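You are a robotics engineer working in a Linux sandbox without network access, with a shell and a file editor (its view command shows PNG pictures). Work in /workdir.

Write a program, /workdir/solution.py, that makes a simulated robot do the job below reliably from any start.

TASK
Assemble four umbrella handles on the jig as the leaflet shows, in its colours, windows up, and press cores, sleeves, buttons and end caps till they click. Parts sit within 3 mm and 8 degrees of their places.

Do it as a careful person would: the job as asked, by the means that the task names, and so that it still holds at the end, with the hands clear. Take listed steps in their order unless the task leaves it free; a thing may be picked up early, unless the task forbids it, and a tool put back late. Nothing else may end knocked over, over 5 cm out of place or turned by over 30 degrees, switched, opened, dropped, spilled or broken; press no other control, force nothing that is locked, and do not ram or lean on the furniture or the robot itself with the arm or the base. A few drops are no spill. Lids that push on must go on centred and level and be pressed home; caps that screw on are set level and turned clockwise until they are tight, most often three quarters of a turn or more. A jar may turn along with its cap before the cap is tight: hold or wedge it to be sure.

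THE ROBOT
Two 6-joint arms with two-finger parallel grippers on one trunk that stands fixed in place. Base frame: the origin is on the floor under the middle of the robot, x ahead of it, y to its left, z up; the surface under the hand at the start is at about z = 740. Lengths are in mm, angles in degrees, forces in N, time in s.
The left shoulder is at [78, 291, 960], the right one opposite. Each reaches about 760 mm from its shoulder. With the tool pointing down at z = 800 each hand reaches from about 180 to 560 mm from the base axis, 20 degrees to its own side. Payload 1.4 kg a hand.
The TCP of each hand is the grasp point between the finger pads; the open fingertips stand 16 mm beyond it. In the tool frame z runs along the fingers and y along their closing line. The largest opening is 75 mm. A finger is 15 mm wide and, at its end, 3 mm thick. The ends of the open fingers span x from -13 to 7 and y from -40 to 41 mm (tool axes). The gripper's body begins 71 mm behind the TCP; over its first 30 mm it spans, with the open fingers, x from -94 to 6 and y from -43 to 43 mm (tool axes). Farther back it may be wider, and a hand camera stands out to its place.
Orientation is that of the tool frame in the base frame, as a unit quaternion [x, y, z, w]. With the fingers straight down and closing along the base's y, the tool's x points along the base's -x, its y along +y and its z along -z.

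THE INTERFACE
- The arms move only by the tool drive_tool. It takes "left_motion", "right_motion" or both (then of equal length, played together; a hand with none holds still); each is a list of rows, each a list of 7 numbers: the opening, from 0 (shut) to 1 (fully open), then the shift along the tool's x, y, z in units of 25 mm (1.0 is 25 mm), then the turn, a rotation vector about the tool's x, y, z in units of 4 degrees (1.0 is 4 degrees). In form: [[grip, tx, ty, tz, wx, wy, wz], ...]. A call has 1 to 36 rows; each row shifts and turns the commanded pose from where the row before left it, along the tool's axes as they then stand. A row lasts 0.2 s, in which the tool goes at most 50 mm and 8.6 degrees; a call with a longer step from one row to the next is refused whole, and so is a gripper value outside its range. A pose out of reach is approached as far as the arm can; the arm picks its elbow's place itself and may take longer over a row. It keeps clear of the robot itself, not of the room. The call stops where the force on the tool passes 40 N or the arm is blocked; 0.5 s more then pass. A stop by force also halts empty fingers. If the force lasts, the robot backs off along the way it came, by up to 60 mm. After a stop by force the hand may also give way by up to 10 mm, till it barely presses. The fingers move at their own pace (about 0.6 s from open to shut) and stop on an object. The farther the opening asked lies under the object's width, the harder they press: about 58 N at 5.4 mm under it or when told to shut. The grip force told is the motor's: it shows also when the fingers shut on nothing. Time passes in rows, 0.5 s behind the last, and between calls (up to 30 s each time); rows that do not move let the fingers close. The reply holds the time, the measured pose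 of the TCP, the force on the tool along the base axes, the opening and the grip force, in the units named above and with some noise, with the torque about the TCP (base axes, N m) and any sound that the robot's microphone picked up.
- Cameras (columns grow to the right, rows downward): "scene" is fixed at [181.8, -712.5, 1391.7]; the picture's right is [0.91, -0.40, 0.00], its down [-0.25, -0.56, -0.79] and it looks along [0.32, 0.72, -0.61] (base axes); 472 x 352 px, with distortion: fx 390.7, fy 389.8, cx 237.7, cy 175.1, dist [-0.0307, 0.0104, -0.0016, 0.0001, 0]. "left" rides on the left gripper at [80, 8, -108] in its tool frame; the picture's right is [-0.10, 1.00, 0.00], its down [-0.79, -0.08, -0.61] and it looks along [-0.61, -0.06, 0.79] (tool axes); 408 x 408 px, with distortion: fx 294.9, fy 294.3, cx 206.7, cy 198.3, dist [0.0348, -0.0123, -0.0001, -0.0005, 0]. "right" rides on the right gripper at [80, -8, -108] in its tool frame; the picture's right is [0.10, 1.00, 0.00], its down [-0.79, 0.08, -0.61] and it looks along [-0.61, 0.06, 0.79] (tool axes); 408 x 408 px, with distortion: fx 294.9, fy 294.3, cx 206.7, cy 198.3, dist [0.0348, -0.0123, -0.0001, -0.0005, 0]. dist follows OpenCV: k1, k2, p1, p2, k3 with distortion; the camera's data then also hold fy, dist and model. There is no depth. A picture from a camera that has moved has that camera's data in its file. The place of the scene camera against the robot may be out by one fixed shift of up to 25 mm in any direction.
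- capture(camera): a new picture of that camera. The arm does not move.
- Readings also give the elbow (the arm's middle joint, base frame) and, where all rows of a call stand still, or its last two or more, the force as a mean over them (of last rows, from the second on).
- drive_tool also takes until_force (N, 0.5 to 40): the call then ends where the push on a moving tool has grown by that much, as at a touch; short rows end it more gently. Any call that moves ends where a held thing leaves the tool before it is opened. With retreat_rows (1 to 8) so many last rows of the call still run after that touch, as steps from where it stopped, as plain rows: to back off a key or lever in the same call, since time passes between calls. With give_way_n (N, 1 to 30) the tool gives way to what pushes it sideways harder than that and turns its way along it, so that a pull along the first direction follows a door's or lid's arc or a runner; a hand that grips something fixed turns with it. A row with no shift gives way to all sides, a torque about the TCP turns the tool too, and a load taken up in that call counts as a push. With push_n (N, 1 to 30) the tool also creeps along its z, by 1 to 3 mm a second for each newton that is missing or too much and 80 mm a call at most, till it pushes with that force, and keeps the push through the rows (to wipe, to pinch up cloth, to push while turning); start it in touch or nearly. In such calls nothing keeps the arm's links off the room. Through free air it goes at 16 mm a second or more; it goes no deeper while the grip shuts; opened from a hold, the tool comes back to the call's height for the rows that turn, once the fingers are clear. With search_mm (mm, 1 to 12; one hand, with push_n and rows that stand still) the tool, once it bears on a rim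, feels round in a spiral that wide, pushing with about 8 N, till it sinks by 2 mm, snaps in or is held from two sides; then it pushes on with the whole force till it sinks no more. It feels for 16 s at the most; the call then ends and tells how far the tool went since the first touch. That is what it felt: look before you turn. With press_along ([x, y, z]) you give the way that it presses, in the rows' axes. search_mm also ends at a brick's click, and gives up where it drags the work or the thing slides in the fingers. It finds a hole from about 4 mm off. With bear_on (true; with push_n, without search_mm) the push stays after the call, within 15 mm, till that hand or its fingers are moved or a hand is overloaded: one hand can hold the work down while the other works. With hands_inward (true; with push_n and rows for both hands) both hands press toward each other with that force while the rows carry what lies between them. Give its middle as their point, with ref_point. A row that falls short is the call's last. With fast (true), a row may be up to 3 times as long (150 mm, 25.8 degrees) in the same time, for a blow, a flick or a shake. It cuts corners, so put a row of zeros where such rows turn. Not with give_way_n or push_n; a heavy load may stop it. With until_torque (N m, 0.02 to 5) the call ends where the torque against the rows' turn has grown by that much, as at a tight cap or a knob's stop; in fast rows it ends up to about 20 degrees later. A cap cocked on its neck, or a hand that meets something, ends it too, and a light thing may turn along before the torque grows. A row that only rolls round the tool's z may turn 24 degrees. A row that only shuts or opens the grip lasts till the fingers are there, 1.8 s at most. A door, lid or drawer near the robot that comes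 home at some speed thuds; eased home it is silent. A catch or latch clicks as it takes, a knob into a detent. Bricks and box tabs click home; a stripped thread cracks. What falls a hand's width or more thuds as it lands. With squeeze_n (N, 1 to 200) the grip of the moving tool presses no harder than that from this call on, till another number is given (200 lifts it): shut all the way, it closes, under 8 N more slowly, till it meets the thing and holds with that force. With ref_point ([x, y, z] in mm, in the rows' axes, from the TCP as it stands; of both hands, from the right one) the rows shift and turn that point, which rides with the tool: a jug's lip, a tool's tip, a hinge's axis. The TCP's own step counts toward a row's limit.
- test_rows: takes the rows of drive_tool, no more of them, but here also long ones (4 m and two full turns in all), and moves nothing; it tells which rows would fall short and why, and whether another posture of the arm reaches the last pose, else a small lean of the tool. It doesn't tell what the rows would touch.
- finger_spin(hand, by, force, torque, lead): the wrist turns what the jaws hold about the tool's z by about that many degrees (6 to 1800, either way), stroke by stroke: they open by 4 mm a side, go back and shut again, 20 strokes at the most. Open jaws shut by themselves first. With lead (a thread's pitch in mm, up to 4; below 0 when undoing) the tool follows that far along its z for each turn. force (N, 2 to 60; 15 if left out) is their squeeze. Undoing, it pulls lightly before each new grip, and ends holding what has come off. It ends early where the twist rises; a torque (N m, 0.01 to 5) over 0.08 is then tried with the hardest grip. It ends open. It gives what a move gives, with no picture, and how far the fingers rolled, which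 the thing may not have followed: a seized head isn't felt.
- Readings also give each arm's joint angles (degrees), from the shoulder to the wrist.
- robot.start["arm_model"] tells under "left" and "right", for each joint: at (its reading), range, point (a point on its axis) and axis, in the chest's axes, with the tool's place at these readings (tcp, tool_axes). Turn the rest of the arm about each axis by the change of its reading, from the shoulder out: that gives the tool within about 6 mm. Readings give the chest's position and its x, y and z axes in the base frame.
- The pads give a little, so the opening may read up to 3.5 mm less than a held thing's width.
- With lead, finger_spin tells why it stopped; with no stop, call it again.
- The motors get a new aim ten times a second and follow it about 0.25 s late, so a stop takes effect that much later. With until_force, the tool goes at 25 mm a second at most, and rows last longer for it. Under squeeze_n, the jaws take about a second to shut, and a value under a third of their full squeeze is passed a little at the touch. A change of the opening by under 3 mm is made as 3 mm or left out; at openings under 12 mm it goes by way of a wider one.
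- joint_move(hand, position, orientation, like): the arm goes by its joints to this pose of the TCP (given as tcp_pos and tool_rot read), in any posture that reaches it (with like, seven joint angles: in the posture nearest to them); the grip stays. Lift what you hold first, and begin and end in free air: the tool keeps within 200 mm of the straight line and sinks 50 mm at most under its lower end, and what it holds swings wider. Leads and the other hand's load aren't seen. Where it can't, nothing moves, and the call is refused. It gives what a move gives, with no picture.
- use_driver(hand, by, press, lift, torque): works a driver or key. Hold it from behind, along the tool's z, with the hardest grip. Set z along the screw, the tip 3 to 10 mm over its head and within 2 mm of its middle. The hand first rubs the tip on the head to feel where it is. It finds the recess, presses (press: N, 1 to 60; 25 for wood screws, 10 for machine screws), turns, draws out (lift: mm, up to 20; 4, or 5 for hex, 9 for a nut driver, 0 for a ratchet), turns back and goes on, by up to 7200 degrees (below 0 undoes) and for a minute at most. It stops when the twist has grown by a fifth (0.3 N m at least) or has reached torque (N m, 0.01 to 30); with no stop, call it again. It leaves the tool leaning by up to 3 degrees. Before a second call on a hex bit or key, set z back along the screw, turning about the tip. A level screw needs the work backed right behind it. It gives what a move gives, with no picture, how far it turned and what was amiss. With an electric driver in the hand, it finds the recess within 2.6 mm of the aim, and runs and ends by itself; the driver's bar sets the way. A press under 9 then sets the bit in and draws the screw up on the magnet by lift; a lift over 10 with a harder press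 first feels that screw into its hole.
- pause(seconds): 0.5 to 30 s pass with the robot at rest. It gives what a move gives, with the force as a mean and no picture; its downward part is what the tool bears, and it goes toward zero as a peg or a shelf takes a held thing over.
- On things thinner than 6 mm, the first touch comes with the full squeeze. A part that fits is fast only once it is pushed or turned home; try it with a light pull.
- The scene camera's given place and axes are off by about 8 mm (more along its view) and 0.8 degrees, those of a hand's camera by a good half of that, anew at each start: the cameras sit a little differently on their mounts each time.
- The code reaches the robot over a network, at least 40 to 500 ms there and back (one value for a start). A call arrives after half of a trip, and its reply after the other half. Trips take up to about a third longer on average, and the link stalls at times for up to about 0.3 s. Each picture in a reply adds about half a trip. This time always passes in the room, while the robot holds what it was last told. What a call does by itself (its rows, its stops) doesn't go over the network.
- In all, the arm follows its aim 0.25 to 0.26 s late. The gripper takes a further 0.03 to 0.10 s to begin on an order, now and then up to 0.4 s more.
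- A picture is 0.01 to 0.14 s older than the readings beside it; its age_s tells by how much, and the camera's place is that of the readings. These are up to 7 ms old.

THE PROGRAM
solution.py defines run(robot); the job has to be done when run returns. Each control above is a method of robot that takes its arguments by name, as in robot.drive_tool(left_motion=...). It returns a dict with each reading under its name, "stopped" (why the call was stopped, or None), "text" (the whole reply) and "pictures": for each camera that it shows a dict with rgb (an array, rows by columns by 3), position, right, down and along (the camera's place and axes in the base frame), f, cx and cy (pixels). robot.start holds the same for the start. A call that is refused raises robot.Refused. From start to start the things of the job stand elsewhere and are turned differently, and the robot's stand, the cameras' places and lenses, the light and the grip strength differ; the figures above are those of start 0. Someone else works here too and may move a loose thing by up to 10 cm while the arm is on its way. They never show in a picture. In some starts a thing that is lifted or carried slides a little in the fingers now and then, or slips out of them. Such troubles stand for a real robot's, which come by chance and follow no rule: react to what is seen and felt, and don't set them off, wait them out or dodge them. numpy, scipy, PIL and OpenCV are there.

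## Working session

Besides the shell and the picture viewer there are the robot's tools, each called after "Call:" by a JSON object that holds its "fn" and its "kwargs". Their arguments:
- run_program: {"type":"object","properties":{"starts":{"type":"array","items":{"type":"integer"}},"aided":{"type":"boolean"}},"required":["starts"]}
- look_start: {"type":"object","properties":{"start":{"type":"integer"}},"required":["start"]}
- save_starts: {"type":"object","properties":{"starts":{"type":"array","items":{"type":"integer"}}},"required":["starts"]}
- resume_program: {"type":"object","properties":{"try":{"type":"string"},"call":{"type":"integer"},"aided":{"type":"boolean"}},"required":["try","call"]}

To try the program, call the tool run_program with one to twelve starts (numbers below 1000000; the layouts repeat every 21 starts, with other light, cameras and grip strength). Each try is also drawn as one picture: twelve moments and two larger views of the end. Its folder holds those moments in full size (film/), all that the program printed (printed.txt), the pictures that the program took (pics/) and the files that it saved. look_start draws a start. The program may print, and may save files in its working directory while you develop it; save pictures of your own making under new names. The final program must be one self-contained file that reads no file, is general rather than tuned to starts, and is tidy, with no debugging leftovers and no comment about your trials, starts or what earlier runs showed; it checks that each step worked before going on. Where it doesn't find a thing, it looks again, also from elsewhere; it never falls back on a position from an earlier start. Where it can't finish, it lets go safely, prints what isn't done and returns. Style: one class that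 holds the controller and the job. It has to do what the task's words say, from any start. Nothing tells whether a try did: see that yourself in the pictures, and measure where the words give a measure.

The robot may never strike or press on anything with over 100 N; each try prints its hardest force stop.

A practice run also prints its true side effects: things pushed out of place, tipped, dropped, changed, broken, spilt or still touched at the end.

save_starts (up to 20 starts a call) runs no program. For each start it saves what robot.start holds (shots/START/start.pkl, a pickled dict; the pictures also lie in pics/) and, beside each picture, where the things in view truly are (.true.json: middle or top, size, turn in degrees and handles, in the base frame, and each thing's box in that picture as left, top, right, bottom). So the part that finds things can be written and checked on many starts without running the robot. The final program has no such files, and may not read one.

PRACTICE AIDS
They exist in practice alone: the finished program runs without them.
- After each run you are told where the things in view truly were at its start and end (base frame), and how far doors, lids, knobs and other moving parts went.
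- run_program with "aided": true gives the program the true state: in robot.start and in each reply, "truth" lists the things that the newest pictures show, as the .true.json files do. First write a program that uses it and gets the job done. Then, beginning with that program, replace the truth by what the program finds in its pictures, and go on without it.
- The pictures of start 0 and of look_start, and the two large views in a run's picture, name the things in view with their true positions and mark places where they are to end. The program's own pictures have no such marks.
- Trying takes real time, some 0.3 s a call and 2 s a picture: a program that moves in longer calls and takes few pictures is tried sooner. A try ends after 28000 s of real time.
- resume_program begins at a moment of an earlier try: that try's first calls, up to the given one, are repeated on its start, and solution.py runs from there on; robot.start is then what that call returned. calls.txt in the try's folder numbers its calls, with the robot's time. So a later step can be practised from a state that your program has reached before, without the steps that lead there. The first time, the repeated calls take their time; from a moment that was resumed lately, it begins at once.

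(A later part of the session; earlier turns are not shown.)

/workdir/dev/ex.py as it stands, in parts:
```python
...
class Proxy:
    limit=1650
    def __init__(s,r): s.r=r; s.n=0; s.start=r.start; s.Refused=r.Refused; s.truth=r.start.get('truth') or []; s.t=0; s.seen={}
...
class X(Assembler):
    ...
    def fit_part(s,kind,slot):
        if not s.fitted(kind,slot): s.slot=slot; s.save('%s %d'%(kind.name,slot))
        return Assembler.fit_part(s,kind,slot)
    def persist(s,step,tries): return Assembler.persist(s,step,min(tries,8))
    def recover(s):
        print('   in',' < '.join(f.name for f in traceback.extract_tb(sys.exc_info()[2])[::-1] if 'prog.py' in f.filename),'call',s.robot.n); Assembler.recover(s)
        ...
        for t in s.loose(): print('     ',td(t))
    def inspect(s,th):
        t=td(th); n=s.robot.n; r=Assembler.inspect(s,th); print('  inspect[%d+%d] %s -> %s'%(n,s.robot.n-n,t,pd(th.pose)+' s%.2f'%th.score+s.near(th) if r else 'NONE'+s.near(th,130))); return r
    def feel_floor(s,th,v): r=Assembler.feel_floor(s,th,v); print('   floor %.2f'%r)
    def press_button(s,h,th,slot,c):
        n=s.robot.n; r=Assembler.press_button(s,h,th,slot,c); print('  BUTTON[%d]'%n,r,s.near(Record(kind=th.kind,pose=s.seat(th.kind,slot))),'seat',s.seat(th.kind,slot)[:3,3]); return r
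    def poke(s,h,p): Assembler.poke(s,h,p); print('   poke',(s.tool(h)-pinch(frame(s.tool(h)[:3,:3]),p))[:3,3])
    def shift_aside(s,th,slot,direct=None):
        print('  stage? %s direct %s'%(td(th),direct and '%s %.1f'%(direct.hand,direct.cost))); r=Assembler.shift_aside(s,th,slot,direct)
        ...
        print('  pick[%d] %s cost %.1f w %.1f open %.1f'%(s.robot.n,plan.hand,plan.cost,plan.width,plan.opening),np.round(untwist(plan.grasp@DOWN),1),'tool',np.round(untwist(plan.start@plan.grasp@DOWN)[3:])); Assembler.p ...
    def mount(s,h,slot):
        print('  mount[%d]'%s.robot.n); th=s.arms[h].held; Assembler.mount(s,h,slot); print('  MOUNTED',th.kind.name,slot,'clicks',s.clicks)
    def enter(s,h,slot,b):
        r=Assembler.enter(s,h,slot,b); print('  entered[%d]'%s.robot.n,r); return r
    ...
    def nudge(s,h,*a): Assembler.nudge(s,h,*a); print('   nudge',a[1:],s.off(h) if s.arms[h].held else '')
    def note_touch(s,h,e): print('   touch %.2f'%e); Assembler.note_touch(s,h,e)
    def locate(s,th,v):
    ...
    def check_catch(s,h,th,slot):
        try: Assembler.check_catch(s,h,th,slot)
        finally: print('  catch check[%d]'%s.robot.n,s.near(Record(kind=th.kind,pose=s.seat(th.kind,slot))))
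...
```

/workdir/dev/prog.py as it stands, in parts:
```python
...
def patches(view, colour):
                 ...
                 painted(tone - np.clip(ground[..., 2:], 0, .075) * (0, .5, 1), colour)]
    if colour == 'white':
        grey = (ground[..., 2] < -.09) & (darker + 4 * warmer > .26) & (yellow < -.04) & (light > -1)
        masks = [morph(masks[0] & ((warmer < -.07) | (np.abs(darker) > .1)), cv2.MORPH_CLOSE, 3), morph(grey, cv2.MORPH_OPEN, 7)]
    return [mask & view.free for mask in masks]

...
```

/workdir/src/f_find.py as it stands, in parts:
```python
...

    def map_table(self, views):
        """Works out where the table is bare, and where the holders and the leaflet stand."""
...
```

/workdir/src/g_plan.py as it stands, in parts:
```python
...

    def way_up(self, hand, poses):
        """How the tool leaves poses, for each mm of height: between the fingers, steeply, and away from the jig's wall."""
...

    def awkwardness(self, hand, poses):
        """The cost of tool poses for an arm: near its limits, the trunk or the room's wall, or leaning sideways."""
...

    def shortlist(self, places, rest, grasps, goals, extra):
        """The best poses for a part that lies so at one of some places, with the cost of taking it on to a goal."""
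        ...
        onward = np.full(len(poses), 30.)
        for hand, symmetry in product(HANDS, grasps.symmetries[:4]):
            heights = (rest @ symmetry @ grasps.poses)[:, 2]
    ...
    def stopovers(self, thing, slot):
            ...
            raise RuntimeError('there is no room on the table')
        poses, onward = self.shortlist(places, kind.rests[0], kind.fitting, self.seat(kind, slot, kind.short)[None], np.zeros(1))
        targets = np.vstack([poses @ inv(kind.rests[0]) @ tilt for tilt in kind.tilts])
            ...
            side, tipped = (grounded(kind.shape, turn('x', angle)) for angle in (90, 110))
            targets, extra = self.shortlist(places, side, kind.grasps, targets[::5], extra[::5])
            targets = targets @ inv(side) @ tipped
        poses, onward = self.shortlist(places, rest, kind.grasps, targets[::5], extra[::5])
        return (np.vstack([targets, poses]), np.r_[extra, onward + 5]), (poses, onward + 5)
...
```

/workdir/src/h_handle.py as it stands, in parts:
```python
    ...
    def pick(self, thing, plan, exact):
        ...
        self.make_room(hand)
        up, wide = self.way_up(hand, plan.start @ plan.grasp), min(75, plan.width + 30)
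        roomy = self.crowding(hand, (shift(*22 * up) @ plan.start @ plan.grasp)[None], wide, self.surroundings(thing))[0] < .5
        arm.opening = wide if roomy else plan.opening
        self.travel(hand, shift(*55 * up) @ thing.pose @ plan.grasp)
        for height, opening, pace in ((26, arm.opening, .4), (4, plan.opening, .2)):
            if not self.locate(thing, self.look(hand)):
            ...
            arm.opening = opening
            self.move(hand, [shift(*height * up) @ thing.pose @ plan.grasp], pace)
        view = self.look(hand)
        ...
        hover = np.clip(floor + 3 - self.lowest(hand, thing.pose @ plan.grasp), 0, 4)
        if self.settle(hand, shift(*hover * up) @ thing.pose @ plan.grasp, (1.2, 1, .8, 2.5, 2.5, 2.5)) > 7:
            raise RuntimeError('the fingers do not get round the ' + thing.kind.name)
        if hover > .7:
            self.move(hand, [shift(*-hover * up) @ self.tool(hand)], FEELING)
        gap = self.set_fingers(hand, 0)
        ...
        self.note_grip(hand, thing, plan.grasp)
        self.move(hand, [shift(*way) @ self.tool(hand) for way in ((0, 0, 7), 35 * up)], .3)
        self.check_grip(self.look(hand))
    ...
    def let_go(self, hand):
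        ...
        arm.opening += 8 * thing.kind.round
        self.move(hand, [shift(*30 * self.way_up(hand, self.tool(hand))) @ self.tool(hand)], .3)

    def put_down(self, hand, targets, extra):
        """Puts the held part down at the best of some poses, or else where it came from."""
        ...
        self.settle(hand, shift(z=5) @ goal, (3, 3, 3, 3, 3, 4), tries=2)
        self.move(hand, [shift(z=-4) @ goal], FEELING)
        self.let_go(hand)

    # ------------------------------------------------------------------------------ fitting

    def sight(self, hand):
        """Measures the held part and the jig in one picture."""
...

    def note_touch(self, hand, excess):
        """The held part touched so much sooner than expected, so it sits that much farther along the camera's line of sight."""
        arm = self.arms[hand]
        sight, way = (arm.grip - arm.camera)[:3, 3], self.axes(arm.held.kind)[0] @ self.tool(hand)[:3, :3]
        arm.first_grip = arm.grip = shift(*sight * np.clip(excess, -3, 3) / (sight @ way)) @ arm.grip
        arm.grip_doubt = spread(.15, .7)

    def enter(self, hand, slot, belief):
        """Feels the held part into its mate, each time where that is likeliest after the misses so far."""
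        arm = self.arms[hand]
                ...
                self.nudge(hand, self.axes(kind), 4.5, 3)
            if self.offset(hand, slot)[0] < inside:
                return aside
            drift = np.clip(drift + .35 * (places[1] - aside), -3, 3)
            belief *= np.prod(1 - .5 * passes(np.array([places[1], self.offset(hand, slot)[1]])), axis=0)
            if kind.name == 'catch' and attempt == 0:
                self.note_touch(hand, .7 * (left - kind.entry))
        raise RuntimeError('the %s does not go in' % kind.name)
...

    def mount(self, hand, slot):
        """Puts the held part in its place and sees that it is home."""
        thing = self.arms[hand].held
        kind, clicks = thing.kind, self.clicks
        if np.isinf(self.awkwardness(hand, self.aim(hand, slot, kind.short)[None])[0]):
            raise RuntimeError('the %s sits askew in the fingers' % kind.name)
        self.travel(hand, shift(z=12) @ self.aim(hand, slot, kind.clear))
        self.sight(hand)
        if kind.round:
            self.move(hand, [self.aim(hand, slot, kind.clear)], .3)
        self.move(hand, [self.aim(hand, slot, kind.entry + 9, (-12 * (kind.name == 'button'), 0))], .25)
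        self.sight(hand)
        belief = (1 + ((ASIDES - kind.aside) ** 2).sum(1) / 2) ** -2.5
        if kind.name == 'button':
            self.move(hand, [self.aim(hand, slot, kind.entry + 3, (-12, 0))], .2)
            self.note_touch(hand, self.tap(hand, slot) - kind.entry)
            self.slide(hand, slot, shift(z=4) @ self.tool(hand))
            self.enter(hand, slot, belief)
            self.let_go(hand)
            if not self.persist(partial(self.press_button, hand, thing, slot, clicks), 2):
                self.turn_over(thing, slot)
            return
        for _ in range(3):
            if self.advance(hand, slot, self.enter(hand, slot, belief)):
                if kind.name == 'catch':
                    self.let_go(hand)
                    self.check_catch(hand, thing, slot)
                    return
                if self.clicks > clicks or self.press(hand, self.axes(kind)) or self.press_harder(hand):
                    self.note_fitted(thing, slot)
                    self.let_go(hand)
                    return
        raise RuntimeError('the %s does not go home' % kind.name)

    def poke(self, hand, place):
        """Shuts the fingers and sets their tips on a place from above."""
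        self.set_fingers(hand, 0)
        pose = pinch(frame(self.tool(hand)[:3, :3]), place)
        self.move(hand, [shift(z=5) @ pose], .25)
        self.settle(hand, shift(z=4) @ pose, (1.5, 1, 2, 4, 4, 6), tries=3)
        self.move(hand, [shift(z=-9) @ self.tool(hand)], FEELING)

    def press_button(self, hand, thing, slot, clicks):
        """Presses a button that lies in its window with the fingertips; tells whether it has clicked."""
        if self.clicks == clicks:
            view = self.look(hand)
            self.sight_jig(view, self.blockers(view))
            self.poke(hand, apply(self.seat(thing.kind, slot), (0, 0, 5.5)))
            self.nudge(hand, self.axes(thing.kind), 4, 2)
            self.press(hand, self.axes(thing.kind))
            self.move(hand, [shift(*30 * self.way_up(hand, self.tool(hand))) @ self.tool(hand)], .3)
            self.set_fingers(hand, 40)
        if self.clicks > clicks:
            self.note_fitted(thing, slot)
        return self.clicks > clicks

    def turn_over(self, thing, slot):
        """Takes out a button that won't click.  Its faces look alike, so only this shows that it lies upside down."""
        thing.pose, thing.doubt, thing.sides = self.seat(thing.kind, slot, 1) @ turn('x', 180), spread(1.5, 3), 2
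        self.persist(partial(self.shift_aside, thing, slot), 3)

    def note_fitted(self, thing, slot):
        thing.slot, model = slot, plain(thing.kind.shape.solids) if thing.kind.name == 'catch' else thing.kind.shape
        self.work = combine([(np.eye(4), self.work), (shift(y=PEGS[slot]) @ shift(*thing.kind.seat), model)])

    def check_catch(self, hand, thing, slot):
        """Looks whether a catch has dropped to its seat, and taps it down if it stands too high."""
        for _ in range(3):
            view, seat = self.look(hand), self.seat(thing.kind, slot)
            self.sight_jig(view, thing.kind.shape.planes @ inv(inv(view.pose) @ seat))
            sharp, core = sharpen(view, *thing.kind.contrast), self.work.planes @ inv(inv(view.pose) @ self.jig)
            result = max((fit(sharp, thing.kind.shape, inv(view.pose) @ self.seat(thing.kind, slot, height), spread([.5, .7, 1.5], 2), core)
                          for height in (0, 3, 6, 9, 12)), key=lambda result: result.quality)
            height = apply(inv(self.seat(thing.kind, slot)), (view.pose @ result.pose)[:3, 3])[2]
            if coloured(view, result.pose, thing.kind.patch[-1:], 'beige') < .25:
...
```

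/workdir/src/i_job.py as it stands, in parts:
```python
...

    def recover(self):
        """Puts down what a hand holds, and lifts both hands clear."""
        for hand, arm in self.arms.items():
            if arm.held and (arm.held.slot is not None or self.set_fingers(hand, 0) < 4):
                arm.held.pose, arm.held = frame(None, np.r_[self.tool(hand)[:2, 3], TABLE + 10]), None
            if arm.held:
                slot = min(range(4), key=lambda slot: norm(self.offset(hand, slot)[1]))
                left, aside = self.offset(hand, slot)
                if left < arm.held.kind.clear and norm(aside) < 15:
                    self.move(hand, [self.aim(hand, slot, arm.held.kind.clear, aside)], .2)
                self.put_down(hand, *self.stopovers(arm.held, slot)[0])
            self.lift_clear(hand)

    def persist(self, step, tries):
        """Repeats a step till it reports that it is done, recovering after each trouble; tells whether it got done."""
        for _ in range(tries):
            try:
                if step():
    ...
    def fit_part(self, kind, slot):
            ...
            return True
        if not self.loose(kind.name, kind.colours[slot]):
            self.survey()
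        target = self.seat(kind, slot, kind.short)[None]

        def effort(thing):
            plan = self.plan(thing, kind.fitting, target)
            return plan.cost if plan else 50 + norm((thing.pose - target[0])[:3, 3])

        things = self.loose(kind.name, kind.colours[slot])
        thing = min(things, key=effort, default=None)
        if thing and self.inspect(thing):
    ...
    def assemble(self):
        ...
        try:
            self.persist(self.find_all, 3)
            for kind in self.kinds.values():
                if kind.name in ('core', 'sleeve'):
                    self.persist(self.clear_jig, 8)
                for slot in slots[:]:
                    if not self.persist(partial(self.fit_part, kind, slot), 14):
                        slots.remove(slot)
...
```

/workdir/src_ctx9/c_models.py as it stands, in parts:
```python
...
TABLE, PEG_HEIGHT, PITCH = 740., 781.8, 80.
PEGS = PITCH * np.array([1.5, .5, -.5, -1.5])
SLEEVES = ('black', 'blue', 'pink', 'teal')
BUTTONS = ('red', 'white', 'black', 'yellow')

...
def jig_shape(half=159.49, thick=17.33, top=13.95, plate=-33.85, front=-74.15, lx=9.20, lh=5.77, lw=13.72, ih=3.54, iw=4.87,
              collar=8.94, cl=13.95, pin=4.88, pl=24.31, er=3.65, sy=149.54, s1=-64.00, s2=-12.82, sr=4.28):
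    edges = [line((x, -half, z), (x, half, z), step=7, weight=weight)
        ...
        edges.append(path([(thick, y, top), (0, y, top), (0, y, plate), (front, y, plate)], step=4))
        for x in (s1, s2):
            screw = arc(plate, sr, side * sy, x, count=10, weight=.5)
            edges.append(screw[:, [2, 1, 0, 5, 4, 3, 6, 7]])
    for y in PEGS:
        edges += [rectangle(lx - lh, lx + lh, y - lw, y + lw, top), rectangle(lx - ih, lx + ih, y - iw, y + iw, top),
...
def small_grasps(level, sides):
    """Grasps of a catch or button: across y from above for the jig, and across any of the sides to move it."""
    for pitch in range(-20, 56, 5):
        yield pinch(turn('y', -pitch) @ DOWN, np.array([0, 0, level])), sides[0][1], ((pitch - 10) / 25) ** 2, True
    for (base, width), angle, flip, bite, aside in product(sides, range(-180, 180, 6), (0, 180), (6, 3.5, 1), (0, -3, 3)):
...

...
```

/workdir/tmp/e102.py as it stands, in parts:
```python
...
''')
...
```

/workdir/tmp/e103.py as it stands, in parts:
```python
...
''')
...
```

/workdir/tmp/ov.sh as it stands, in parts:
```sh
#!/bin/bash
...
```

```bash
cd /workdir && cp -r src src_ctx10 && cat runs/02[57]_start*/out.txt | grep -A3 "poke" | grep -E "poke" | awk '{gsub(/[\[\]]/," "); print $4}' | sort -n | awk '{a[NR]=$1} END{print NR,a[1],a[2],a[3],a[4],a[int(NR*.1)],a[int(NR/2)],a[int(NR*.9)],a[NR]}'; cat > tmp/e10.py <<'E'
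import sys; sys.path.insert(0,'tmp')
from ed1 import *
between('g_plan.py','    def way_up(','    def awkwardness(','''    def raised(self, hand, poses, *heights):
        """Tool poses on the way up from poses: between the fingers, away from the jig's wall, and leaning as the reach asks."""
        x, y, z = np.moveaxis(apply(inv(self.jig) @ shift(-8), poses[..., :3, 3]), -1, 0)
        side, closing, back = np.sign(x) * ((np.abs(x) < 55) & (np.abs(y) < 180) & (z < -5)), poses[..., :3, 1], -poses[..., :3, 2]
        ways = np.multiply.outer(side, (.2, 0, 0)) + (0, 0, 1)
        ways -= closing * (closing * ways).sum(-1, keepdims=True)
        hinges = np.cross(unit((poses - base_of(hand))[..., :3, 3] * (1, 1, 0)), (0, 0, 1))

        def lifted(height, lean):
            result = poses.copy()
            result[..., :3, :3] = Rotation.from_rotvec(hinges * lean * height / 800).as_matrix() @ poses[..., :3, :3]
            result[..., :3, 3] += height * ways / np.maximum(ways[..., 2:], .4)
            return result

        rooms = np.array([self.angles(hand, lifted(55, lean))[1] for lean in range(4)])
        straight = (rooms.max(0) < -1) | (side * back[..., 0] > .2)
        ways, leans = np.where(straight[..., None], back, ways), np.argmax(np.minimum(rooms, 8), 0) * ~straight
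        return [lifted(height, leans[..., None]) for height in heights]

    def crowding(self, hand, poses, openings, scene):
        """The cost of how near to other things the hand comes at poses and on its way down to them."""
        skins, worst = hand_points(np.broadcast_to(openings, len(poses))), np.full(len(poses), 9.)
        for stage in self.raised(hand, poses, 0, 11, 24, 37, 50):
            free = worst >= -2
            if free.any():
                points = skins[free] @ np.swapaxes(stage[free, :3, :3], 1, 2) + stage[free, None, :3, 3]
                gaps = distance(points, scene) - np.minimum(.05 * (16 - SKIN[:, 2]), 5)
                worst[free] = np.minimum(worst[free], gaps.min(1))
        return np.where(worst < -2, np.inf, .3 * np.maximum(0, 3.5 - worst) ** 2 + 6 * np.maximum(0, -worst))

''')
sub('g_plan.py','def shortlist(self, places, rest, grasps, goals, extra):','def shortlist(self, thing, places, rest, grasps, goals, extra):')
sub('g_plan.py','grasps.symmetries[:4]','grasps.symmetries[:thing.sides or 4]')
sub('g_plan.py','self.shortlist(places, kind.rests[0]','self.shortlist(thing, places, kind.rests[0]')
sub('g_plan.py','self.shortlist(places, side','self.shortlist(thing, places, side')
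sub('g_plan.py','self.shortlist(places, rest','self.shortlist(thing, places, rest')
sub('c_models.py','for pitch in range(-20, 56, 5):','for pitch in range(0, 36, 5):')
sub('c_models.py','((pitch - 10) / 25) ** 2, True','((pitch - 12) / 15) ** 2, True')
sub('h_handle.py','''        up, wide = self.way_up(hand, plan.start @ plan.grasp), min(75, plan.width + 30)
        roomy = self.crowding(hand, (shift(*22 * up) @ plan.start @ plan.grasp)[None], wide, self.surroundings(thing))[0] < .5
        arm.opening = wide if roomy else plan.opening
        self.travel(hand, shift(*55 * up) @ thing.pose @ plan.grasp)
''','''        (near, above), wide = self.raised(hand, plan.start @ plan.grasp, 22, 55), min(75, plan.width + 30)
        arm.opening = wide if self.crowding(hand, near[None], wide, self.surroundings(thing))[0] < .5 else plan.opening
        self.travel(hand, above)
''')
sub('h_handle.py','self.move(hand, [shift(*height * up) @ thing.pose @ plan.grasp], pace)','self.move(hand, self.raised(hand, thing.pose @ plan.grasp, height), pace)')
sub('h_handle.py','self.settle(hand, shift(*hover * up) @ thing.pose @ plan.grasp, (','self.settle(hand, *self.raised(hand, thing.pose @ plan.grasp, hover), (')
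sub('h_handle.py','self.move(hand, [shift(*-hover * up) @ self.tool(hand)], FEELING)','self.move(hand, self.raised(hand, self.tool(hand), -hover), FEELING)')
sub('h_handle.py','self.move(hand, [shift(*way) @ self.tool(hand) for way in ((0, 0, 7), 35 * up)], .3)','self.move(hand, [shift(z=7) @ self.tool(hand), *self.raised(hand, self.tool(hand), 35)], .3)')
sub('h_handle.py','''        self.move(hand, [shift(*30 * self.way_up(hand, self.tool(hand))) @ self.tool(hand)], .3)

    def put_down''','''        self.move(hand, self.raised(hand, self.tool(hand), 30), .3)

    def put_down''')
between('h_handle.py','    def note_touch(','    def enter(','''    def note_touch(self, hand, excess):
        """The held part touched so much sooner than expected, most likely because it is farther from the camera than it looks."""
        arm = self.arms[hand]
        sight, way = unit((arm.grip - arm.camera)[:3, 3]), self.axes(arm.held.kind)[0] @ self.tool(hand)[:3, :3]
        doubt = np.outer(sight, sight) + .27 * np.eye(3)
        arm.first_grip = arm.grip = shift(*np.clip(excess, -3, 3) * doubt @ way / (way @ doubt @ way + .09)) @ arm.grip
        arm.grip_doubt = spread(.15, .7)

''')
sub('h_handle.py','self.note_touch(hand, .7 * (left - kind.entry))','self.note_touch(hand, .8 * (left - kind.entry))')
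sub('h_handle.py','''            if self.offset(hand, slot)[0] < inside:
                return aside
''','''            depth, place = self.offset(hand, slot)
            if depth < inside and (kind.round or norm(place) < 4.5):
                return aside
''')
sub('h_handle.py','np.array([places[1], self.offset(hand, slot)[1]])','np.array([places[1], place])')
between('h_handle.py','    def mount(','    def poke(','''    def mount(self, hand, slot):
        """Puts the held part in its place and sees that it is home."""
        thing = self.arms[hand].held
        kind, thing.clicks = thing.kind, self.clicks
        if np.isinf(self.awkwardness(hand, self.aim(hand, slot, kind.short)[None])[0]):
            raise RuntimeError('the %s sits askew in the fingers' % kind.name)
        self.travel(hand, shift(z=12) @ self.aim(hand, slot, kind.clear))
        self.sight(hand)
        if kind.round:
            self.move(hand, [self.aim(hand, slot, kind.clear)], .3)
        self.move(hand, [self.aim(hand, slot, kind.entry + 9, (-12 * (kind.name == 'button'), 0))], .25)
        self.sight(hand)
        belief = (1 + ((ASIDES - kind.aside) ** 2).sum(1) / 2) ** -2.5
        if kind.name == 'button':
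            self.move(hand, [self.aim(hand, slot, kind.entry + 3, (-12, 0))], .2)
            self.note_touch(hand, self.tap(hand, slot) - kind.entry)
            self.slide(hand, slot, shift(z=4) @ self.tool(hand))
        for _ in range(3):
            aside = self.enter(hand, slot, belief)
            if kind.name == 'button' or self.advance(hand, slot, aside):
                if not kind.round:
                    self.let_go(hand)
                    self.secure(hand, thing, slot)
                    return
                if self.clicks > thing.clicks or self.press(hand, self.axes(kind)) or self.press_harder(hand):
                    self.note_fitted(thing, slot)
                    self.let_go(hand)
                    return
        raise RuntimeError('the %s does not go home' % kind.name)

    def secure(self, hand, thing, slot):
        """Sees a catch or button home that was let go at its seat; tells whether it was there."""
        return (self.check_catch if thing.kind.name == 'catch' else self.press_button)(hand, thing, slot)

    def revisit(self, thing, slot):
        """Comes back to a catch or button that was last known at its seat; if it isn't there, it has fallen."""
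        grasps = thing.kind.fitting
        poses = self.seat(thing.kind, slot, thing.kind.short) @ grasps.poses
        _, hand, number = min((cost, hand, number) for hand in HANDS for number, cost in enumerate(self.awkwardness(hand, poses) + grasps.costs))
        self.make_room(hand)
        self.arms[hand].opening = 40.
        self.travel(hand, shift(z=30) @ poses[number])
        if not self.secure(hand, thing, slot):
            thing.pose = fallen(thing.pose)

''')
s=open('src/h_handle.py').read(); s=s[:s.index('    def poke(')]+'''    def poke(self, hand, place):
        """Shuts the fingers and sets their tips on a place from above; gives how far above it they come to rest."""
        self.set_fingers(hand, 0)
        pose = pinch(frame(self.tool(hand)[:3, :3]), place)
        self.move(hand, [shift(z=5) @ pose], .25)
        self.settle(hand, shift(z=4) @ pose, (1.5, 1, 2, 4, 4, 6), tries=3)
        self.move(hand, [shift(z=-7 - (self.tool(hand) - pose)[2, 3]) @ self.tool(hand)], FEELING)
        return (self.tool(hand) - pose)[2, 3]

    def press_button(self, hand, thing, slot):
        """Presses a button in its window with the fingertips till it clicks; tells whether they found it there.

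        One that won't click is taken out.  Its faces look alike, so only this shows that it lies upside down.
        """
        for across in (2, 3):
            if self.clicks == thing.clicks:
                view = self.look(hand)
                self.sight_jig(view, self.blockers(view))
                there = self.poke(hand, apply(self.seat(thing.kind, slot), (0, 0, 5.5))) > -3.5
                if there:
                    self.nudge(hand, self.axes(thing.kind), 4, across)
                    self.press(hand, self.axes(thing.kind))
                self.move(hand, self.raised(hand, self.tool(hand), 30), .3)
                self.set_fingers(hand, 40)
                if not there:
                    return False
        if self.clicks > thing.clicks:
            self.note_fitted(thing, slot)
        else:
            thing.pose, thing.doubt, thing.sides = self.seat(thing.kind, slot, 1) @ turn('x', 180), spread(1.5, 3), 2
            self.shift_aside(thing, slot)
        return True

    def check_catch(self, hand, thing, slot):
        """Looks whether a catch is in its slot; taps it down if it stands too high, and takes it out if that doesn't help."""
        for _ in range(3):
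            view, seat = self.look(hand), self.seat(thing.kind, slot)
            self.sight_jig(view, thing.kind.shape.planes @ inv(inv(view.pose) @ seat))
            sharp, core = sharpen(view, *thing.kind.contrast), self.work.planes @ inv(inv(view.pose) @ self.jig)
            result = max((fit(sharp, thing.kind.shape, inv(view.pose) @ self.seat(thing.kind, slot, height), spread([.5, .7, 1.5], 2), core)
                          for height in (0, 3, 6, 9, 12)), key=lambda result: result.quality)
            if coloured(view, result.pose, thing.kind.patch[-1:], 'beige') < .25:
                return False
            thing.pose, thing.doubt = view.pose @ result.pose, spread(1.5, 3)
            height = (inv(seat) @ thing.pose)[2, 3]
            if height < 2.5:
                self.note_fitted(thing, slot)
                return True
            self.poke(hand, apply(seat, (0, 0, height + 12)))
            for above, pace in ((10, FEELING), (42, .3)):
                self.move(hand, [pinch(frame(self.tool(hand)[:3, :3]), apply(seat, (0, 0, above)))], pace)
            self.set_fingers(hand, 40)
        return self.shift_aside(thing, slot)

    def note_fitted(self, thing, slot):
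        thing.slot, model = slot, plain(thing.kind.shape.solids) if thing.kind.name == 'catch' else thing.kind.shape
        self.work = combine([(np.eye(4), self.work), (shift(y=PEGS[slot]) @ shift(*thing.kind.seat), model)])
'''
open('src/h_handle.py','w').write(s)
between('i_job.py','    def recover(','    def persist(','''    def recover(self):
        """Puts down what a hand holds, and lifts both hands clear."""
        for hand, arm in self.arms.items():
            if arm.held:
                thing, slot = arm.held, min(range(4), key=lambda slot: norm(self.offset(hand, slot)[1]))
                left, aside = self.offset(hand, slot)
                at_seat = -10 < left < thing.kind.clear and norm(aside) < 20
                if self.set_fingers(hand, 0) < 4:
                    pose, arm.held = self.tool(hand) @ arm.grip, None
                    thing.pose = pose if at_seat else fallen(pose)
                else:
                    with suppress(RuntimeError):
                        self.move(hand, [shift(*self.axes(thing.kind)[0] * at_seat * (left - thing.kind.clear)) @ self.tool(hand)], .2)
                    self.put_down(hand, *self.stopovers(thing, slot)[0])
            self.lift_clear(hand)

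''')
sub('i_job.py','''        if not self.loose(kind.name, kind.colours[slot]):
            self.survey()
        target = self.seat(kind, slot, kind.short)[None]
''','''        target = self.seat(kind, slot, kind.short)[None]
        for thing in self.loose(kind.name, kind.colours[slot]):
            if not kind.round and norm((thing.pose - target[0])[:3, 3]) < 30:
                self.revisit(thing, slot)
                return self.fitted(kind, slot)
        if not self.loose(kind.name, kind.colours[slot]):
            self.survey()
''')
sub('i_job.py','slot), 14)','slot), 24)')
sub('i_job.py','self.persist(self.find_all, 3)','self.persist(self.find_all, 5)')
sub('i_job.py','self.persist(self.clear_jig, 8)','self.persist(self.clear_jig, 12)')
sub('c_models.py','''def kind(name,''','''def fallen(pose):
    """Where to look for a part that has dropped from a pose."""
    return shift(z=TABLE + 10 - pose[2, 3]) @ pose


def kind(name,''')
sub('c_models.py',"PEGS = PITCH * np.array([1.5, .5, -.5, -1.5])\n","PEGS = PITCH * np.array([1.5, .5, -.5, -1.5])\nSCREWS = np.array(list(product((-64, -12.82), (-149.54, 149.54), [-33.85])))\n")
sub('c_models.py','''        for x in (s1, s2):
            screw = arc(plate, sr, side * sy, x, count=10, weight=.5)
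            edges.append(screw[:, [2, 1, 0, 5, 4, 3, 6, 7]])
''','''    edges += [arc(z, sr, y, x, count=10, weight=.5)[:, [2, 1, 0, 5, 4, 3, 6, 7]] for x, y, z in SCREWS]
''')
sub('c_models.py',' sy=149.54, s1=-64.00, s2=-12.82,','')
sub('f_find.py','''                if kind.name == 'button':
''','''                if colour == 'white':
                    score -= .25 * (norm(apply(self.jig, SCREWS) - pose[:3, 3], axis=1).min() < 11)
                if kind.name == 'button':
''')
between('f_find.py','    def inspect(','    def map_table(','''    def agreement(self, thing, views):
        """How well the edges in some views agree with a thing, and the pose at which they do."""
        pose, doubt, qualities = thing.pose, upright_doubt(thing.pose, (3, 3, 1.5), (2, 2, 5)), []
        for view in views:
            blockers = self.surroundings().planes @ shift(z=2.5) @ view.pose
            result = measure(sharpen(view, *thing.kind.contrast), thing.kind, pose, doubt, blockers=blockers, reach=8)
            pose, qualities = result.place, qualities + [result.quality]
        return np.mean(qualities), pose

    def inspect(self, thing):
        """Looks closely at where a thing should be; tells whether it lies there or near by, and forgets it if not."""
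        self.forget([thing])
        for _ in range(3):
            place = thing.pose[:3, 3]
            views = self.look_at(place, 2)
            for fixture in self.fixtures:
                if views and len(fixture.shape.edges) and (np.abs(apply(inv(fixture.pose), place)) < (65, 145, 30)).all():
                    fixture.pose = (self.find_tray(views[:1], fixture.pose) or fixture).pose
            finds = self.spot(views, thing.kind, thing.colour, 1, place)
            if views and not thing.kind.round and thing.score > .6 and not thing.tipped:
                quality, pose = self.agreement(thing, views)
                if quality > max([.6] + [self.agreement(found, views)[0] + .01 for found in finds]):
                    finds = [Record(pose=pose, score=thing.score)]
            for found in finds:
                symmetries = [np.eye(4)] if thing.kind.round else thing.kind.grasps.symmetries
                pose = max((found.pose @ symmetry for symmetry in symmetries), key=lambda pose: np.trace(inv(thing.pose) @ pose))
                confirmed = thing.score > .42 and norm(untwist(inv(thing.pose) @ pose)) < 25
                if thing.kind.name in ('core', 'sleeve'):
                    on_holder = pose[2, 3] > TABLE + thing.kind.rests[0][2, 3] + 5
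                    pose = find_roll(thing.kind.shape, pose, views, 0 if confirmed or on_holder else 170)
                if pose[2, :3] @ thing.pose[2, :3] < .7:
                    thing.sides = None
                thing.pose, thing.score, thing.doubt = pose, found.score, upright_doubt(pose, (3, 3, 1.7), (2, 2, 4))
                if found.score > (.42 if confirmed else .55):
                    self.things.append(thing)
                    return True
        self.blanks.append(thing)
        return False

''')
sub('f_find.py',' and not thing.tipped:',':')
E
python tmp/e10.py && grep -n "way_up\|turn_over" src/*.py dev/ex.py tmp/p7.py; cat tmp/p7.py
```

```text
95 -9.19 -8.05 -5.64 -5.21 -1.97 0.4 1.73 4.31
tmp/p7.py:13:            if not q or q.cost>10: r+=' (%d %d %d)'%tuple(th.pose[:3,3])+(' tool%s way%s'%(np.round(untwist(q.start@q.grasp@DOWN)[3:]),A.way_up(q.hand,q.start@q.grasp)[:2]) if q else '')
# plan every loose thing of the replayed surveys
from f2 import *
for s in map(int,sys.argv[2:]):
    A,V=get(sys.argv[1],s); A.take_stock(V); out=[]
    for h,a in A.arms.items(): a.joints=a.command=inverse(h,around(h,*PARKED))[0]
    t0=time.time(); cnt={}
    for th in A.loose():
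        k=th.kind; slot=k.colours.index(th.colour) if k.name in('sleeve','button') else cnt.get(k.name,0); cnt[k.name]=slot+1; t=time.time()
        blocked=not k.round and A.in_the_way(th.pose[:3,3])
        p=None if blocked else A.plan(th,k.fitting,A.seat(k,slot,k.short)[None]); r='%s%d %s'%(k.name[:3],slot,'%.0f'%p.cost if p else '-')
        if not(p and p.cost<4) and not k.round:
            q=A.plan_stopover(th,slot)[0]; r+='/%s'%('%.0f'%q.cost if q else 'NONE')
            if not q or q.cost>10: r+=' (%d %d %d)'%tuple(th.pose[:3,3])+(' tool%s way%s'%(np.round(untwist(q.start@q.grasp@DOWN)[3:]),A.way_up(q.hand,q.start@q.grasp)[:2]) if q else '')
        if not(p and p.cost<4): out.append(r)
    print(s,s%21,'%.0fs'%(time.time()-t0),'; '.join(out),flush=True)
```

```bash
cd /workdir && cat runs/02[57]_start*/out.txt | grep -A4 "poke" | grep -E "poke|BUTTON" | tr -d '\n' | sed 's/   poke/\npoke/g' | awk '{l=$0; gsub(/[\[\]]/," "); if ($4<-1.5) print substr(l,1,130)}'; cat > tmp/e11.py <<'E'
import sys; sys.path.insert(0,'tmp')
from ed1 import *
sub('c_models.py','''def fallen(pose):''','''def settled(kind, pose):
    """The pose in which a catch or button comes to rest that was let go at a tilt."""
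    up = max(((rest @ symmetry)[2] for rest in kind.rests for symmetry in kind.grasps.symmetries), key=lambda up: up[:3] @ pose[2, :3])
    floor = apply(pose, np.vstack(kind.shape.solids))[:, 2].min()
    return frame(pose[:3, :3] @ cv2.Rodrigues(np.cross(up[:3], pose[2, :3]))[0], (*pose[:2, 3], max(floor, TABLE) + up[3]))


def fallen(pose):''')
sub('h_handle.py','''        self.move(hand, [shift(z=-4) @ goal], FEELING)
        self.let_go(hand)
''','''        self.move(hand, [shift(z=-4) @ goal], FEELING)
        thing = arm.held
        self.let_go(hand)
        if not thing.kind.round:
            thing.pose = settled(thing.kind, thing.pose)
''')
s=open('dev/ex.py').read()
s=s.replace("limit=1650","limit=2300").replace("min(tries,8))","min(tries,14))")
s=s.replace("""    def press_button(s,h,th,slot,c):
        n=s.robot.n; r=Assembler.press_button(s,h,th,slot,c); print('  BUTTON[%d]'%n,r,s.near(Record(kind=th.kind,pose=s.seat(th.kind,slot))),'seat',s.seat(th.kind,slot)[:3,3]); return r
    def poke(s,h,p): Assembler.poke(s,h,p); print('   poke',(s.tool(h)-pinch(frame(s.tool(h)[:3,:3]),p))[:3,3])
""","""    def press_button(s,h,th,slot):
        n=s.robot.n; r=Assembler.press_button(s,h,th,slot); print('  BUTTON[%d]'%n,r,th.slot); return r
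    def revisit(s,th,slot): print('  REVISIT',td(th)); Assembler.revisit(s,th,slot)
    def poke(s,h,p):
        r=Assembler.poke(s,h,p); print('   poke',(s.tool(h)-pinch(frame(s.tool(h)[:3,:3]),p))[:3,3],s.near(Record(kind=s.kind,pose=shift(*p))),'at',p); return r
""")
s=s.replace("s.slot=slot; s.save(","s.slot=slot; s.kind=kind; s.save(").replace("try: Assembler.check_catch","try: return Assembler.check_catch")
open('dev/ex.py','w').write(s)
s=open('tmp/p7.py').read().replace(" tool%s way%s'%(np.round(untwist(q.start@q.grasp@DOWN)[3:]),A.way_up(q.hand,q.start@q.grasp)[:2])"," tool%s up%s'%(np.round(untwist(q.start@q.grasp@DOWN)[3:]),np.round(untwist(A.raised(q.hand,q.start@q.grasp,55)[0]@inv(q.start@q.grasp))[3:]))")
open('tmp/p7.py','w').write(s)
s=open('tmp/ov.sh').read().replace('|NONE"','|NONE|REVISIT"').replace('/NONE/{','/REVISIT/{printf "RE "; next} /NONE/{'); open('tmp/ov.sh','w').write(s)
E
python tmp/e11.py; python build.py; ls tmp/rp0*; cat > tmp/j7.py <<'E'
from v1 import *
A=state('027',45,711)
for x in (473.6,523.6,573.6):
  for y in (20,70,120):
    A.errors[JIG]=untwist(inv(JIG_GUESS)@shift(x,y,PEG_HEIGHT)); o=[]
    for k in ('catch','button'):
      K=A.kinds[k]
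      for slot in range(4):
        P=A.seat(K,slot,K.short)@K.fitting.poses
        c,h,n=min((c,h,n) for h in HANDS for n,c in enumerate(A.awkwardness(h,P)+K.fitting.costs)); q=A.angles(h,P[n])[0]
        o.append('%s p%2d c%.1f e%.0f'%(h[0],5*n,c,q[2]))
    print(x,y,' | '.join(o))
E
python tmp/j7.py
```

```text
poke [ 1.06 -0.39 -5.21]  BUTTON[1986] False  | true white button (438 160 805) yaw 8.0 tilt 22 seat [441.84 170.33 802.75]
poke [ 0.43 -1.65 -9.19]  BUTTON[1318] False  | true white button (507 113 806) yaw 3.0 tilt 10 seat [487.03 102.39 802.9 ]
poke [-9.26 -6.21 -3.01]  BUTTON[2086] False  | true black button (495 29 804) yaw -180.0 tilt 1 seat [485.38  23.3  802.85]
poke [-9.16 -7.94 -1.97]  BUTTON[2103] False  | true black button (494 29 804) yaw 175.0 tilt 7 seat [485.73  23.51 802.87]
poke [11.2   5.4  -5.18]  BUTTON[1599] False  | true yellow button (494 -100 804) yaw -179.0 tilt 2 seat [ 482.19 -112.3   802.84]
poke [ 8.07 -0.41 -2.18]  BUTTON[1616] False  | true yellow button (493 -99 804) yaw -178.0 tilt 2 seat [ 482.2  -112.22  802.84]
poke [-2.88 -0.91 -8.05]  BUTTON[2143] False  | true white button (496 163 809) yaw 11.0 tilt 84 seat [478.99 162.21 802.75]
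poke [ 0.52 -1.47 -5.64]  BUTTON[2166] False  | no truth near seat [478.13 162.09 802.75]
poke [ 0.84 -1.06 -1.62]  BUTTON[1150] False  | true white button (493 59 803) yaw 0.0 tilt 177 seat [494.23  60.63 802.8 ]
poke [ 4.75  5.23 -2.35]  BUTTON[971] False  | true white button (495 106 804) yaw 0.0 tilt 18 seat [495.76 110.95 802.48]   in ro
poke [-2.64 -2.27 -1.96]  BUTTON[1331] True  | true black button (494 30 804) yaw 1.0 tilt 2 seat [495.72  30.94 802.49]
tmp/rp025_27.pkl
tmp/rp025_28.pkl
tmp/rp025_29.pkl
tmp/rp025_31.pkl
tmp/rp025_36.pkl
tmp/rp025_37.pkl
tmp/rp025_38.pkl
tmp/rp025_39.pkl
tmp/rp025_40.pkl
tmp/rp025_43.pkl
473.6 20 l p10 c0.0 e85 | l p10 c0.0 e71 | r p10 c0.0 e64 | r p10 c0.0 e83 | l p10 c0.0 e85 | l p10 c0.0 e70 | r p10 c0.0 e63 | r p10 c0.0 e82
473.6 70 l p10 c0.0 e91 | l p10 c0.0 e81 | l p10 c0.0 e63 | r p10 c0.0 e72 | l p10 c0.0 e90 | l p10 c0.0 e80 | l p10 c0.0 e62 | r p10 c0.0 e71
473.6 120 l p10 c0.0 e95 | l p10 c0.0 e88 | l p10 c0.0 e75 | l p10 c0.0 e53 | l p10 c0.0 e94 | l p10 c0.0 e87 | l p10 c0.0 e74 | r p10 c0.0 e56
523.6 20 l p10 c0.0 e66 | l p15 c0.0 e59 | r p15 c0.0 e50 | r p10 c0.0 e63 | l p10 c0.0 e65 | l p15 c0.0 e57 | r p15 c0.0 e49 | r p10 c0.0 e62
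523.6 70 l p10 c0.0 e72 | l p10 c0.0 e60 | l p15 c0.1 e49 | r p15 c0.0 e60 | l p10 c0.0 e71 | l p10 c0.0 e59 | l p15 c0.1 e47 | r p15 c0.0 e59
523.6 120 l p10 c0.0 e76 | l p10 c0.0 e69 | l p10 c0.0 e52 | r p20 c0.3 e55 | l p10 c0.0 e76 | l p10 c0.0 e68 | l p10 c0.0 e51 | r p20 c0.3 e54
573.6 20 l p15 c0.0 e50 | l p25 c0.8 e56 | r p25 c0.8 e48 | r p15 c0.2 e47 | l p15 c0.1 e49 | l p25 c0.8 e55 | r p25 c0.9 e47 | r p20 c0.3 e59
573.6 70 l p15 c0.0 e59 | l p20 c0.3 e57 | l p25 c1.0 e46 | r p20 c0.7 e45 | l p15 c0.0 e58 | l p20 c0.3 e56 | l p25 c1.2 e45 | r p25 c0.8 e57
573.6 120 l p10 c0.0 e51 | l p15 c0.0 e54 | l p20 c0.3 e49 | r p30 c1.4 e53 | l p15 c0.0 e63 | l p15 c0.0 e53 | l p20 c0.4 e47 | r p30 c1.4 e52
```

```bash
cd /workdir && (python tmp/p7.py 025 29 31 36 37 38 2>&1 | cut -c1-600) & cd /workdir; cat > tmp/j8.py <<'E'
from v1 import *
for s,n,c in ((46,753,'red'),(46,777,'red'),(51,993,'white'),(51,1015,'white'),(51,1042,'white'),(51,1065,'white'),(51,738,'white'),(60,1162,'white'),(60,118,'yellow'),(60,81,'yellow')):
    A=state('027',s,n); th=A.loose('button',c)[0]; slot=BUTTONS.index(c); A.failures=[]
    if th.moves: th.pose=settled(th.kind,th.pose)
    o=[]
    for i in range(5):
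        t=time.time(); p=A.plan(th,th.kind.fitting,A.seat(th.kind,slot)[None])
        if p and p.cost<4 and not A.in_the_way(th.pose[:3,3]): o.append('direct %.1f'%p.cost); break
        q,T,E=A.plan_stopover(th,slot)
        if q is None: o.append('NONE'); break
        P=T@q.grasp; k=np.argmin(A.awkwardness(q.hand,P)+E); new=T[k]
        o.append('t%.0f %s c%.1f tool%s -> t%.0f (%.0fs)'%(np.degrees(np.arccos(th.pose[2,2])),q.hand[0],q.cost,np.round(untwist(q.start@q.grasp@DOWN)[3:]),np.degrees(np.arccos(new[2,2])),time.time()-t)); th.pose=settled(th.kind,new)
    print(s,n,th.sides,' | '.join(o),flush=True)
E
python tmp/j8.py; wait
```

```text
46 753 2 t180 l c2.4 tool[-13.  22.  59.] -> t110 (2s) | t90 l c4.3 tool[-12.  16.  74.] -> t22 (3s) | direct 0.0
46 777 2 t180 l c4.0 tool[-28.  12. 130.] -> t110 (2s) | t90 r c5.7 tool[ 36. -15. 131.] -> t22 (6s) | direct 0.0
51 993 2 t90 l c8.3 tool[-0. -0. 60.] -> t90 (2s) | t90 r c4.2 tool[-19.  11. 119.] -> t22 (7s) | direct 0.0
51 1015 2 t180 l c3.2 tool[-20. -26. -74.] -> t110 (3s) | t90 l c9.3 tool[   7.    3. -135.] -> t90 (4s) | t90 l c8.1 tool[ 2. -6. 30.] -> t90 (2s) | t90 l c4.2 tool[ 14.  14. -89.] -> t22 (2s) | direct 0.0
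51 1042 2 direct 0.0
51 1065 2 t90 l c5.3 tool[  23.    6. -148.] -> t22 (5s) | direct 0.6
51 738 None t88 r c4.3 tool[  6. -32.  33.] -> t22 (2s) | direct 0.0
60 1162 2 t90 l c8.3 tool[ -0.   0. 104.] -> t90 (1s) | t90 l c4.2 tool[  19.   11. -120.] -> t22 (3s) | direct 0.0
60 118 None t2 r c13.7 tool[ 9. -7. -9.] -> t0 (12s) | direct 0.0
60 81 None t2 r c13.5 tool[ -0. -12.  -0.] -> t0 (13s) | direct 0.0
29 8 4s cor0 6; cat0 -/0; cat2 -/2; but0 -/0
31 10 24s cat3 -/24 (552 -1 752) tool[ 30. -12.   3.] up[ 4. -7. -0.]; but0 -/0; but1 -/4
36 15 8s cor0 -; cor1 13; cat1 -/0; cat2 -/0; but0 -/0; but1 -/5; but2 -/8
37 16 5s cor0 5; cat0 -/0; cat2 -/0; cat3 -/0; but0 -/5; but1 -/0; but3 4/2
38 17 7s cor0 5; cat3 -/0; but0 -/0; but1 -/4; but2 -/0; but3 -/5
```

```bash
cd /workdir && cat > tmp/j9.py <<'E'
from v1 import *
for s,n,c in ((51,1015,'white'),(60,1162,'white')):
    A=state('027',s,n); th=A.loose('button',c)[0]; slot=BUTTONS.index(c); A.failures=[]
    if th.moves: th.pose=settled(th.kind,th.pose)
    for i in range(4):
        (T,E),(T2,E2)=A.stopovers(th,slot); k=len(T)-len(T2)
        a=A.plan(th,th.kind.grasps,T[:k],E[:k]) if k>0 else None; b=A.plan(th,th.kind.grasps,T2,E2)
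        print(s,th.pose[:3,3],np.round(untwist(th.pose)[3:]),'turn: minE %.1f'%E[:k].min(),a and (a.hand,round(a.cost,1),np.round(untwist(a.start@a.grasp@DOWN)[3:])),'lies: minE %.1f'%E2.min(),b and round(b.cost,1))
        q=A.plan(th,th.kind.grasps,T,E); P=T@q.grasp; j=np.argmin(A.awkwardness(q.hand,P)+E); print('    chosen extra %.1f awk %.1f'%(E[j],A.awkwardness(q.hand,P)[j]), 'crowd',A.crowding(q.hand,(q.start@q.grasp)[None],q.opening,A.surroundings(th)),A.crowding(q.hand,shift(z=4)@P[j:j+1],q.width+8,A.surroundings(th))); th.pose=settled(th.kind,T[j])
        if th.pose[2,2]>.9: break
E
python tmp/j9.py; grep -n "def distance" -A8 src/*.py; grep -n "def combine" -A10 src/*.py
```

```text
51 [306.88  58.52 746.89] [179.  23.   0.] turn: minE 2.1 ('left', np.float64(3.2), array([-20., -26., -74.])) lies: minE 8.1 8.4
    chosen extra 2.1 awk 0.0 crowd [0.03] [0.]
51 [332.  142.  745.3] [ 42. 101. 101.] turn: minE 0.0 None lies: minE 8.3 9.3
    chosen extra 8.3 awk 0.0 crowd [0.] [inf]
51 [521.  250.  745.3] [ 81. -47. -47.] turn: minE 0.0 None lies: minE 7.1 8.1
    chosen extra 7.1 awk 0.0 crowd [0.] [0.]
51 [386.  385.  745.3] [90. -0. -0.] turn: minE 0.0 ('left', np.float64(4.2), array([ 14.,  14., -89.])) lies: minE 7.1 8.1
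    chosen extra 3.0 awk 0.0 crowd [0.22] [0.]
60 [340.36 490.06 757.02] [  15. -120. -119.] turn: minE 0.0 None lies: minE 8.3 8.3
    chosen extra 8.3 awk 0.0 crowd [0.] [0.01]
60 [305.  142.  745.3] [ 88. -24. -24.] turn: minE 0.0 ('left', np.float64(4.2), array([  19.,   11., -120.])) lies: minE 7.1 8.1
    chosen extra 3.0 awk 0.0 crowd [0.22] [0.]
src/b_vision.py:74:def distance(points, scene):
src/b_vision.py-75-    """How far points are from the table and from a scene's solids."""
src/b_vision.py-76-    flat = points.reshape(-1, 3).astype(np.float32)
src/b_vision.py-77-    gaps = flat[:, 2] - TABLE
src/b_vision.py-78-    close = (scene.bounds[:, 0] < flat.max(0) + 15).all(1) & (scene.bounds[:, 1] > flat.min(0) - 15).all(1)
src/b_vision.py-79-    for planes, (low, high) in zip(scene.planes[close].astype(np.float32), scene.bounds[close]):
src/b_vision.py-80-        near = ((flat > low - 15) & (flat < high + 15)).all(1)
src/b_vision.py-81-        gaps[near] = np.minimum(gaps[near], (flat[near] @ planes[:, :3].T + planes[:, 3]).max(1))
src/b_vision.py-82-    return gaps.reshape(points.shape[:-1])
src/b_vision.py:65:def combine(placed):
src/b_vision.py-66-    """One shape from (pose, shape) pairs."""
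src/b_vision.py-67-    edges = [np.c_[apply(pose, s.edges[:, :3]), s.edges[:, 3:6] @ pose[:3, :3].T, s.edges[:, 6:]]
src/b_vision.py-68-             for pose, s in placed]
src/b_vision.py-69-    solids = [apply(pose, solid) for pose, s in placed for solid in s.solids]
src/b_vision.py-70-    return Record(edges=np.vstack(edges), planes=np.vstack([s.planes @ inv(pose) for pose, s in placed]), solids=solids,
src/b_vision.py-71-                  bounds=np.array([(solid.min(0), solid.max(0)) for solid in solids]))
src/b_vision.py-72-
src/b_vision.py-73-
src/b_vision.py-74-def distance(points, scene):
src/b_vision.py-75-    """How far points are from the table and from a scene's solids."""
```

```bash
cd /workdir && cat > tmp/j10.py <<'E'
from v1 import *
A=state('027',51,1015); th=A.loose('button','white')[0]; slot=1; A.failures=[]; th.pose=settled(th.kind,th.pose)
for i in range(2):
    (T,E),(T2,E2)=A.stopovers(th,slot); k=len(T)-len(T2)
    q=A.plan(th,th.kind.grasps,T,E); P=T@q.grasp; j=np.argmin(A.awkwardness(q.hand,P)+E); th.pose=settled(th.kind,T[j])
    (T,E),(T2,E2)=A.stopovers(th,slot); k=len(T)-len(T2); G=th.kind.grasps; sc=A.surroundings(th); R=[]
    for h in HANDS:
      for si,sy in enumerate(G.symmetries[:2]):
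        P=th.pose@sy@G.poses; c=G.costs+A.awkwardness(h,P)
        for n in np.flatnonzero(c<10):
            e=A.awkwardness(h,T[:k]@G.poses[n])+E[:k]; j=np.argmin(e)
            if e[j]<20: R.append((c[n]+e[j],h,si,c[n],e[j],A.crowding(h,P[n:n+1],G.widths[n]+8,sc)[0],A.crowding(h,shift(z=4)@T[j:j+1]@G.poses[n],G.widths[n]+8,sc)[0],G.widths[n],np.round(P[n][2,:3],2),np.round((T[j]@G.poses[n])[2,:3],2),round(A.lowest(h,P[n]),1)))
    print(th.pose[:3,3],len(R))
    for r in sorted(R,key=lambda r:r[0])[:6]: print('  %.1f %s %d pick %.1f end %.1f crowd %.1f %.1f w %.0f'%r[:8],*r[8:])
E
python tmp/j10.py
```

```text
[332.  142.  745.3] 72
  3.0 left 0 pick 0.0 end 3.0 crowd inf 1.2 w 16 [ 0.59 -0.   -0.8 ] [-0.53 -0.   -0.85] 737.2
  3.0 left 0 pick 0.0 end 3.0 crowd inf 1.4 w 16 [ 0.51 -0.   -0.86] [-0.62 -0.   -0.79] 737.3
  3.0 left 0 pick 0.0 end 3.0 crowd inf inf w 16 [ 0.41 -0.   -0.91] [-0.69 -0.   -0.72] 737.6
  3.0 left 0 pick 0.0 end 3.0 crowd inf inf w 16 [ 0.32 -0.   -0.95] [-0.77 -0.   -0.64] 737.9
  3.0 left 1 pick 0.0 end 3.0 crowd inf 1.2 w 16 [ 0.59 -0.   -0.8 ] [-0.53 -0.   -0.85] 737.2
  3.0 left 1 pick 0.0 end 3.0 crowd inf inf w 16 [ 0.51 -0.   -0.86] [-0.62 -0.   -0.79] 737.3
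[521.  250.  745.3] 146
  2.1 left 0 pick 2.1 end 0.0 crowd inf 2.3 w 16 [ 0.67 -0.   -0.74] [-0.74  0.   -0.67] 742.9
  2.1 left 1 pick 2.1 end 0.0 crowd inf inf w 16 [ 0.67 -0.   -0.74] [-0.74  0.   -0.67] 742.9
  3.0 left 0 pick 0.0 end 3.0 crowd inf 1.2 w 16 [-0.5   0.   -0.87] [ 0.62  0.   -0.79] 737.3
  3.0 left 0 pick 0.0 end 3.0 crowd inf 1.1 w 16 [-0.59  0.   -0.81] [ 0.53  0.   -0.85] 737.1
  3.0 left 0 pick 0.0 end 3.0 crowd inf 0.9 w 16 [-0.67  0.   -0.74] [ 0.44  0.   -0.9 ] 737.0
  3.0 left 0 pick 0.0 end 3.0 crowd inf 0.6 w 16 [-0.74  0.   -0.67] [ 0.34  0.   -0.94] 737.0
```

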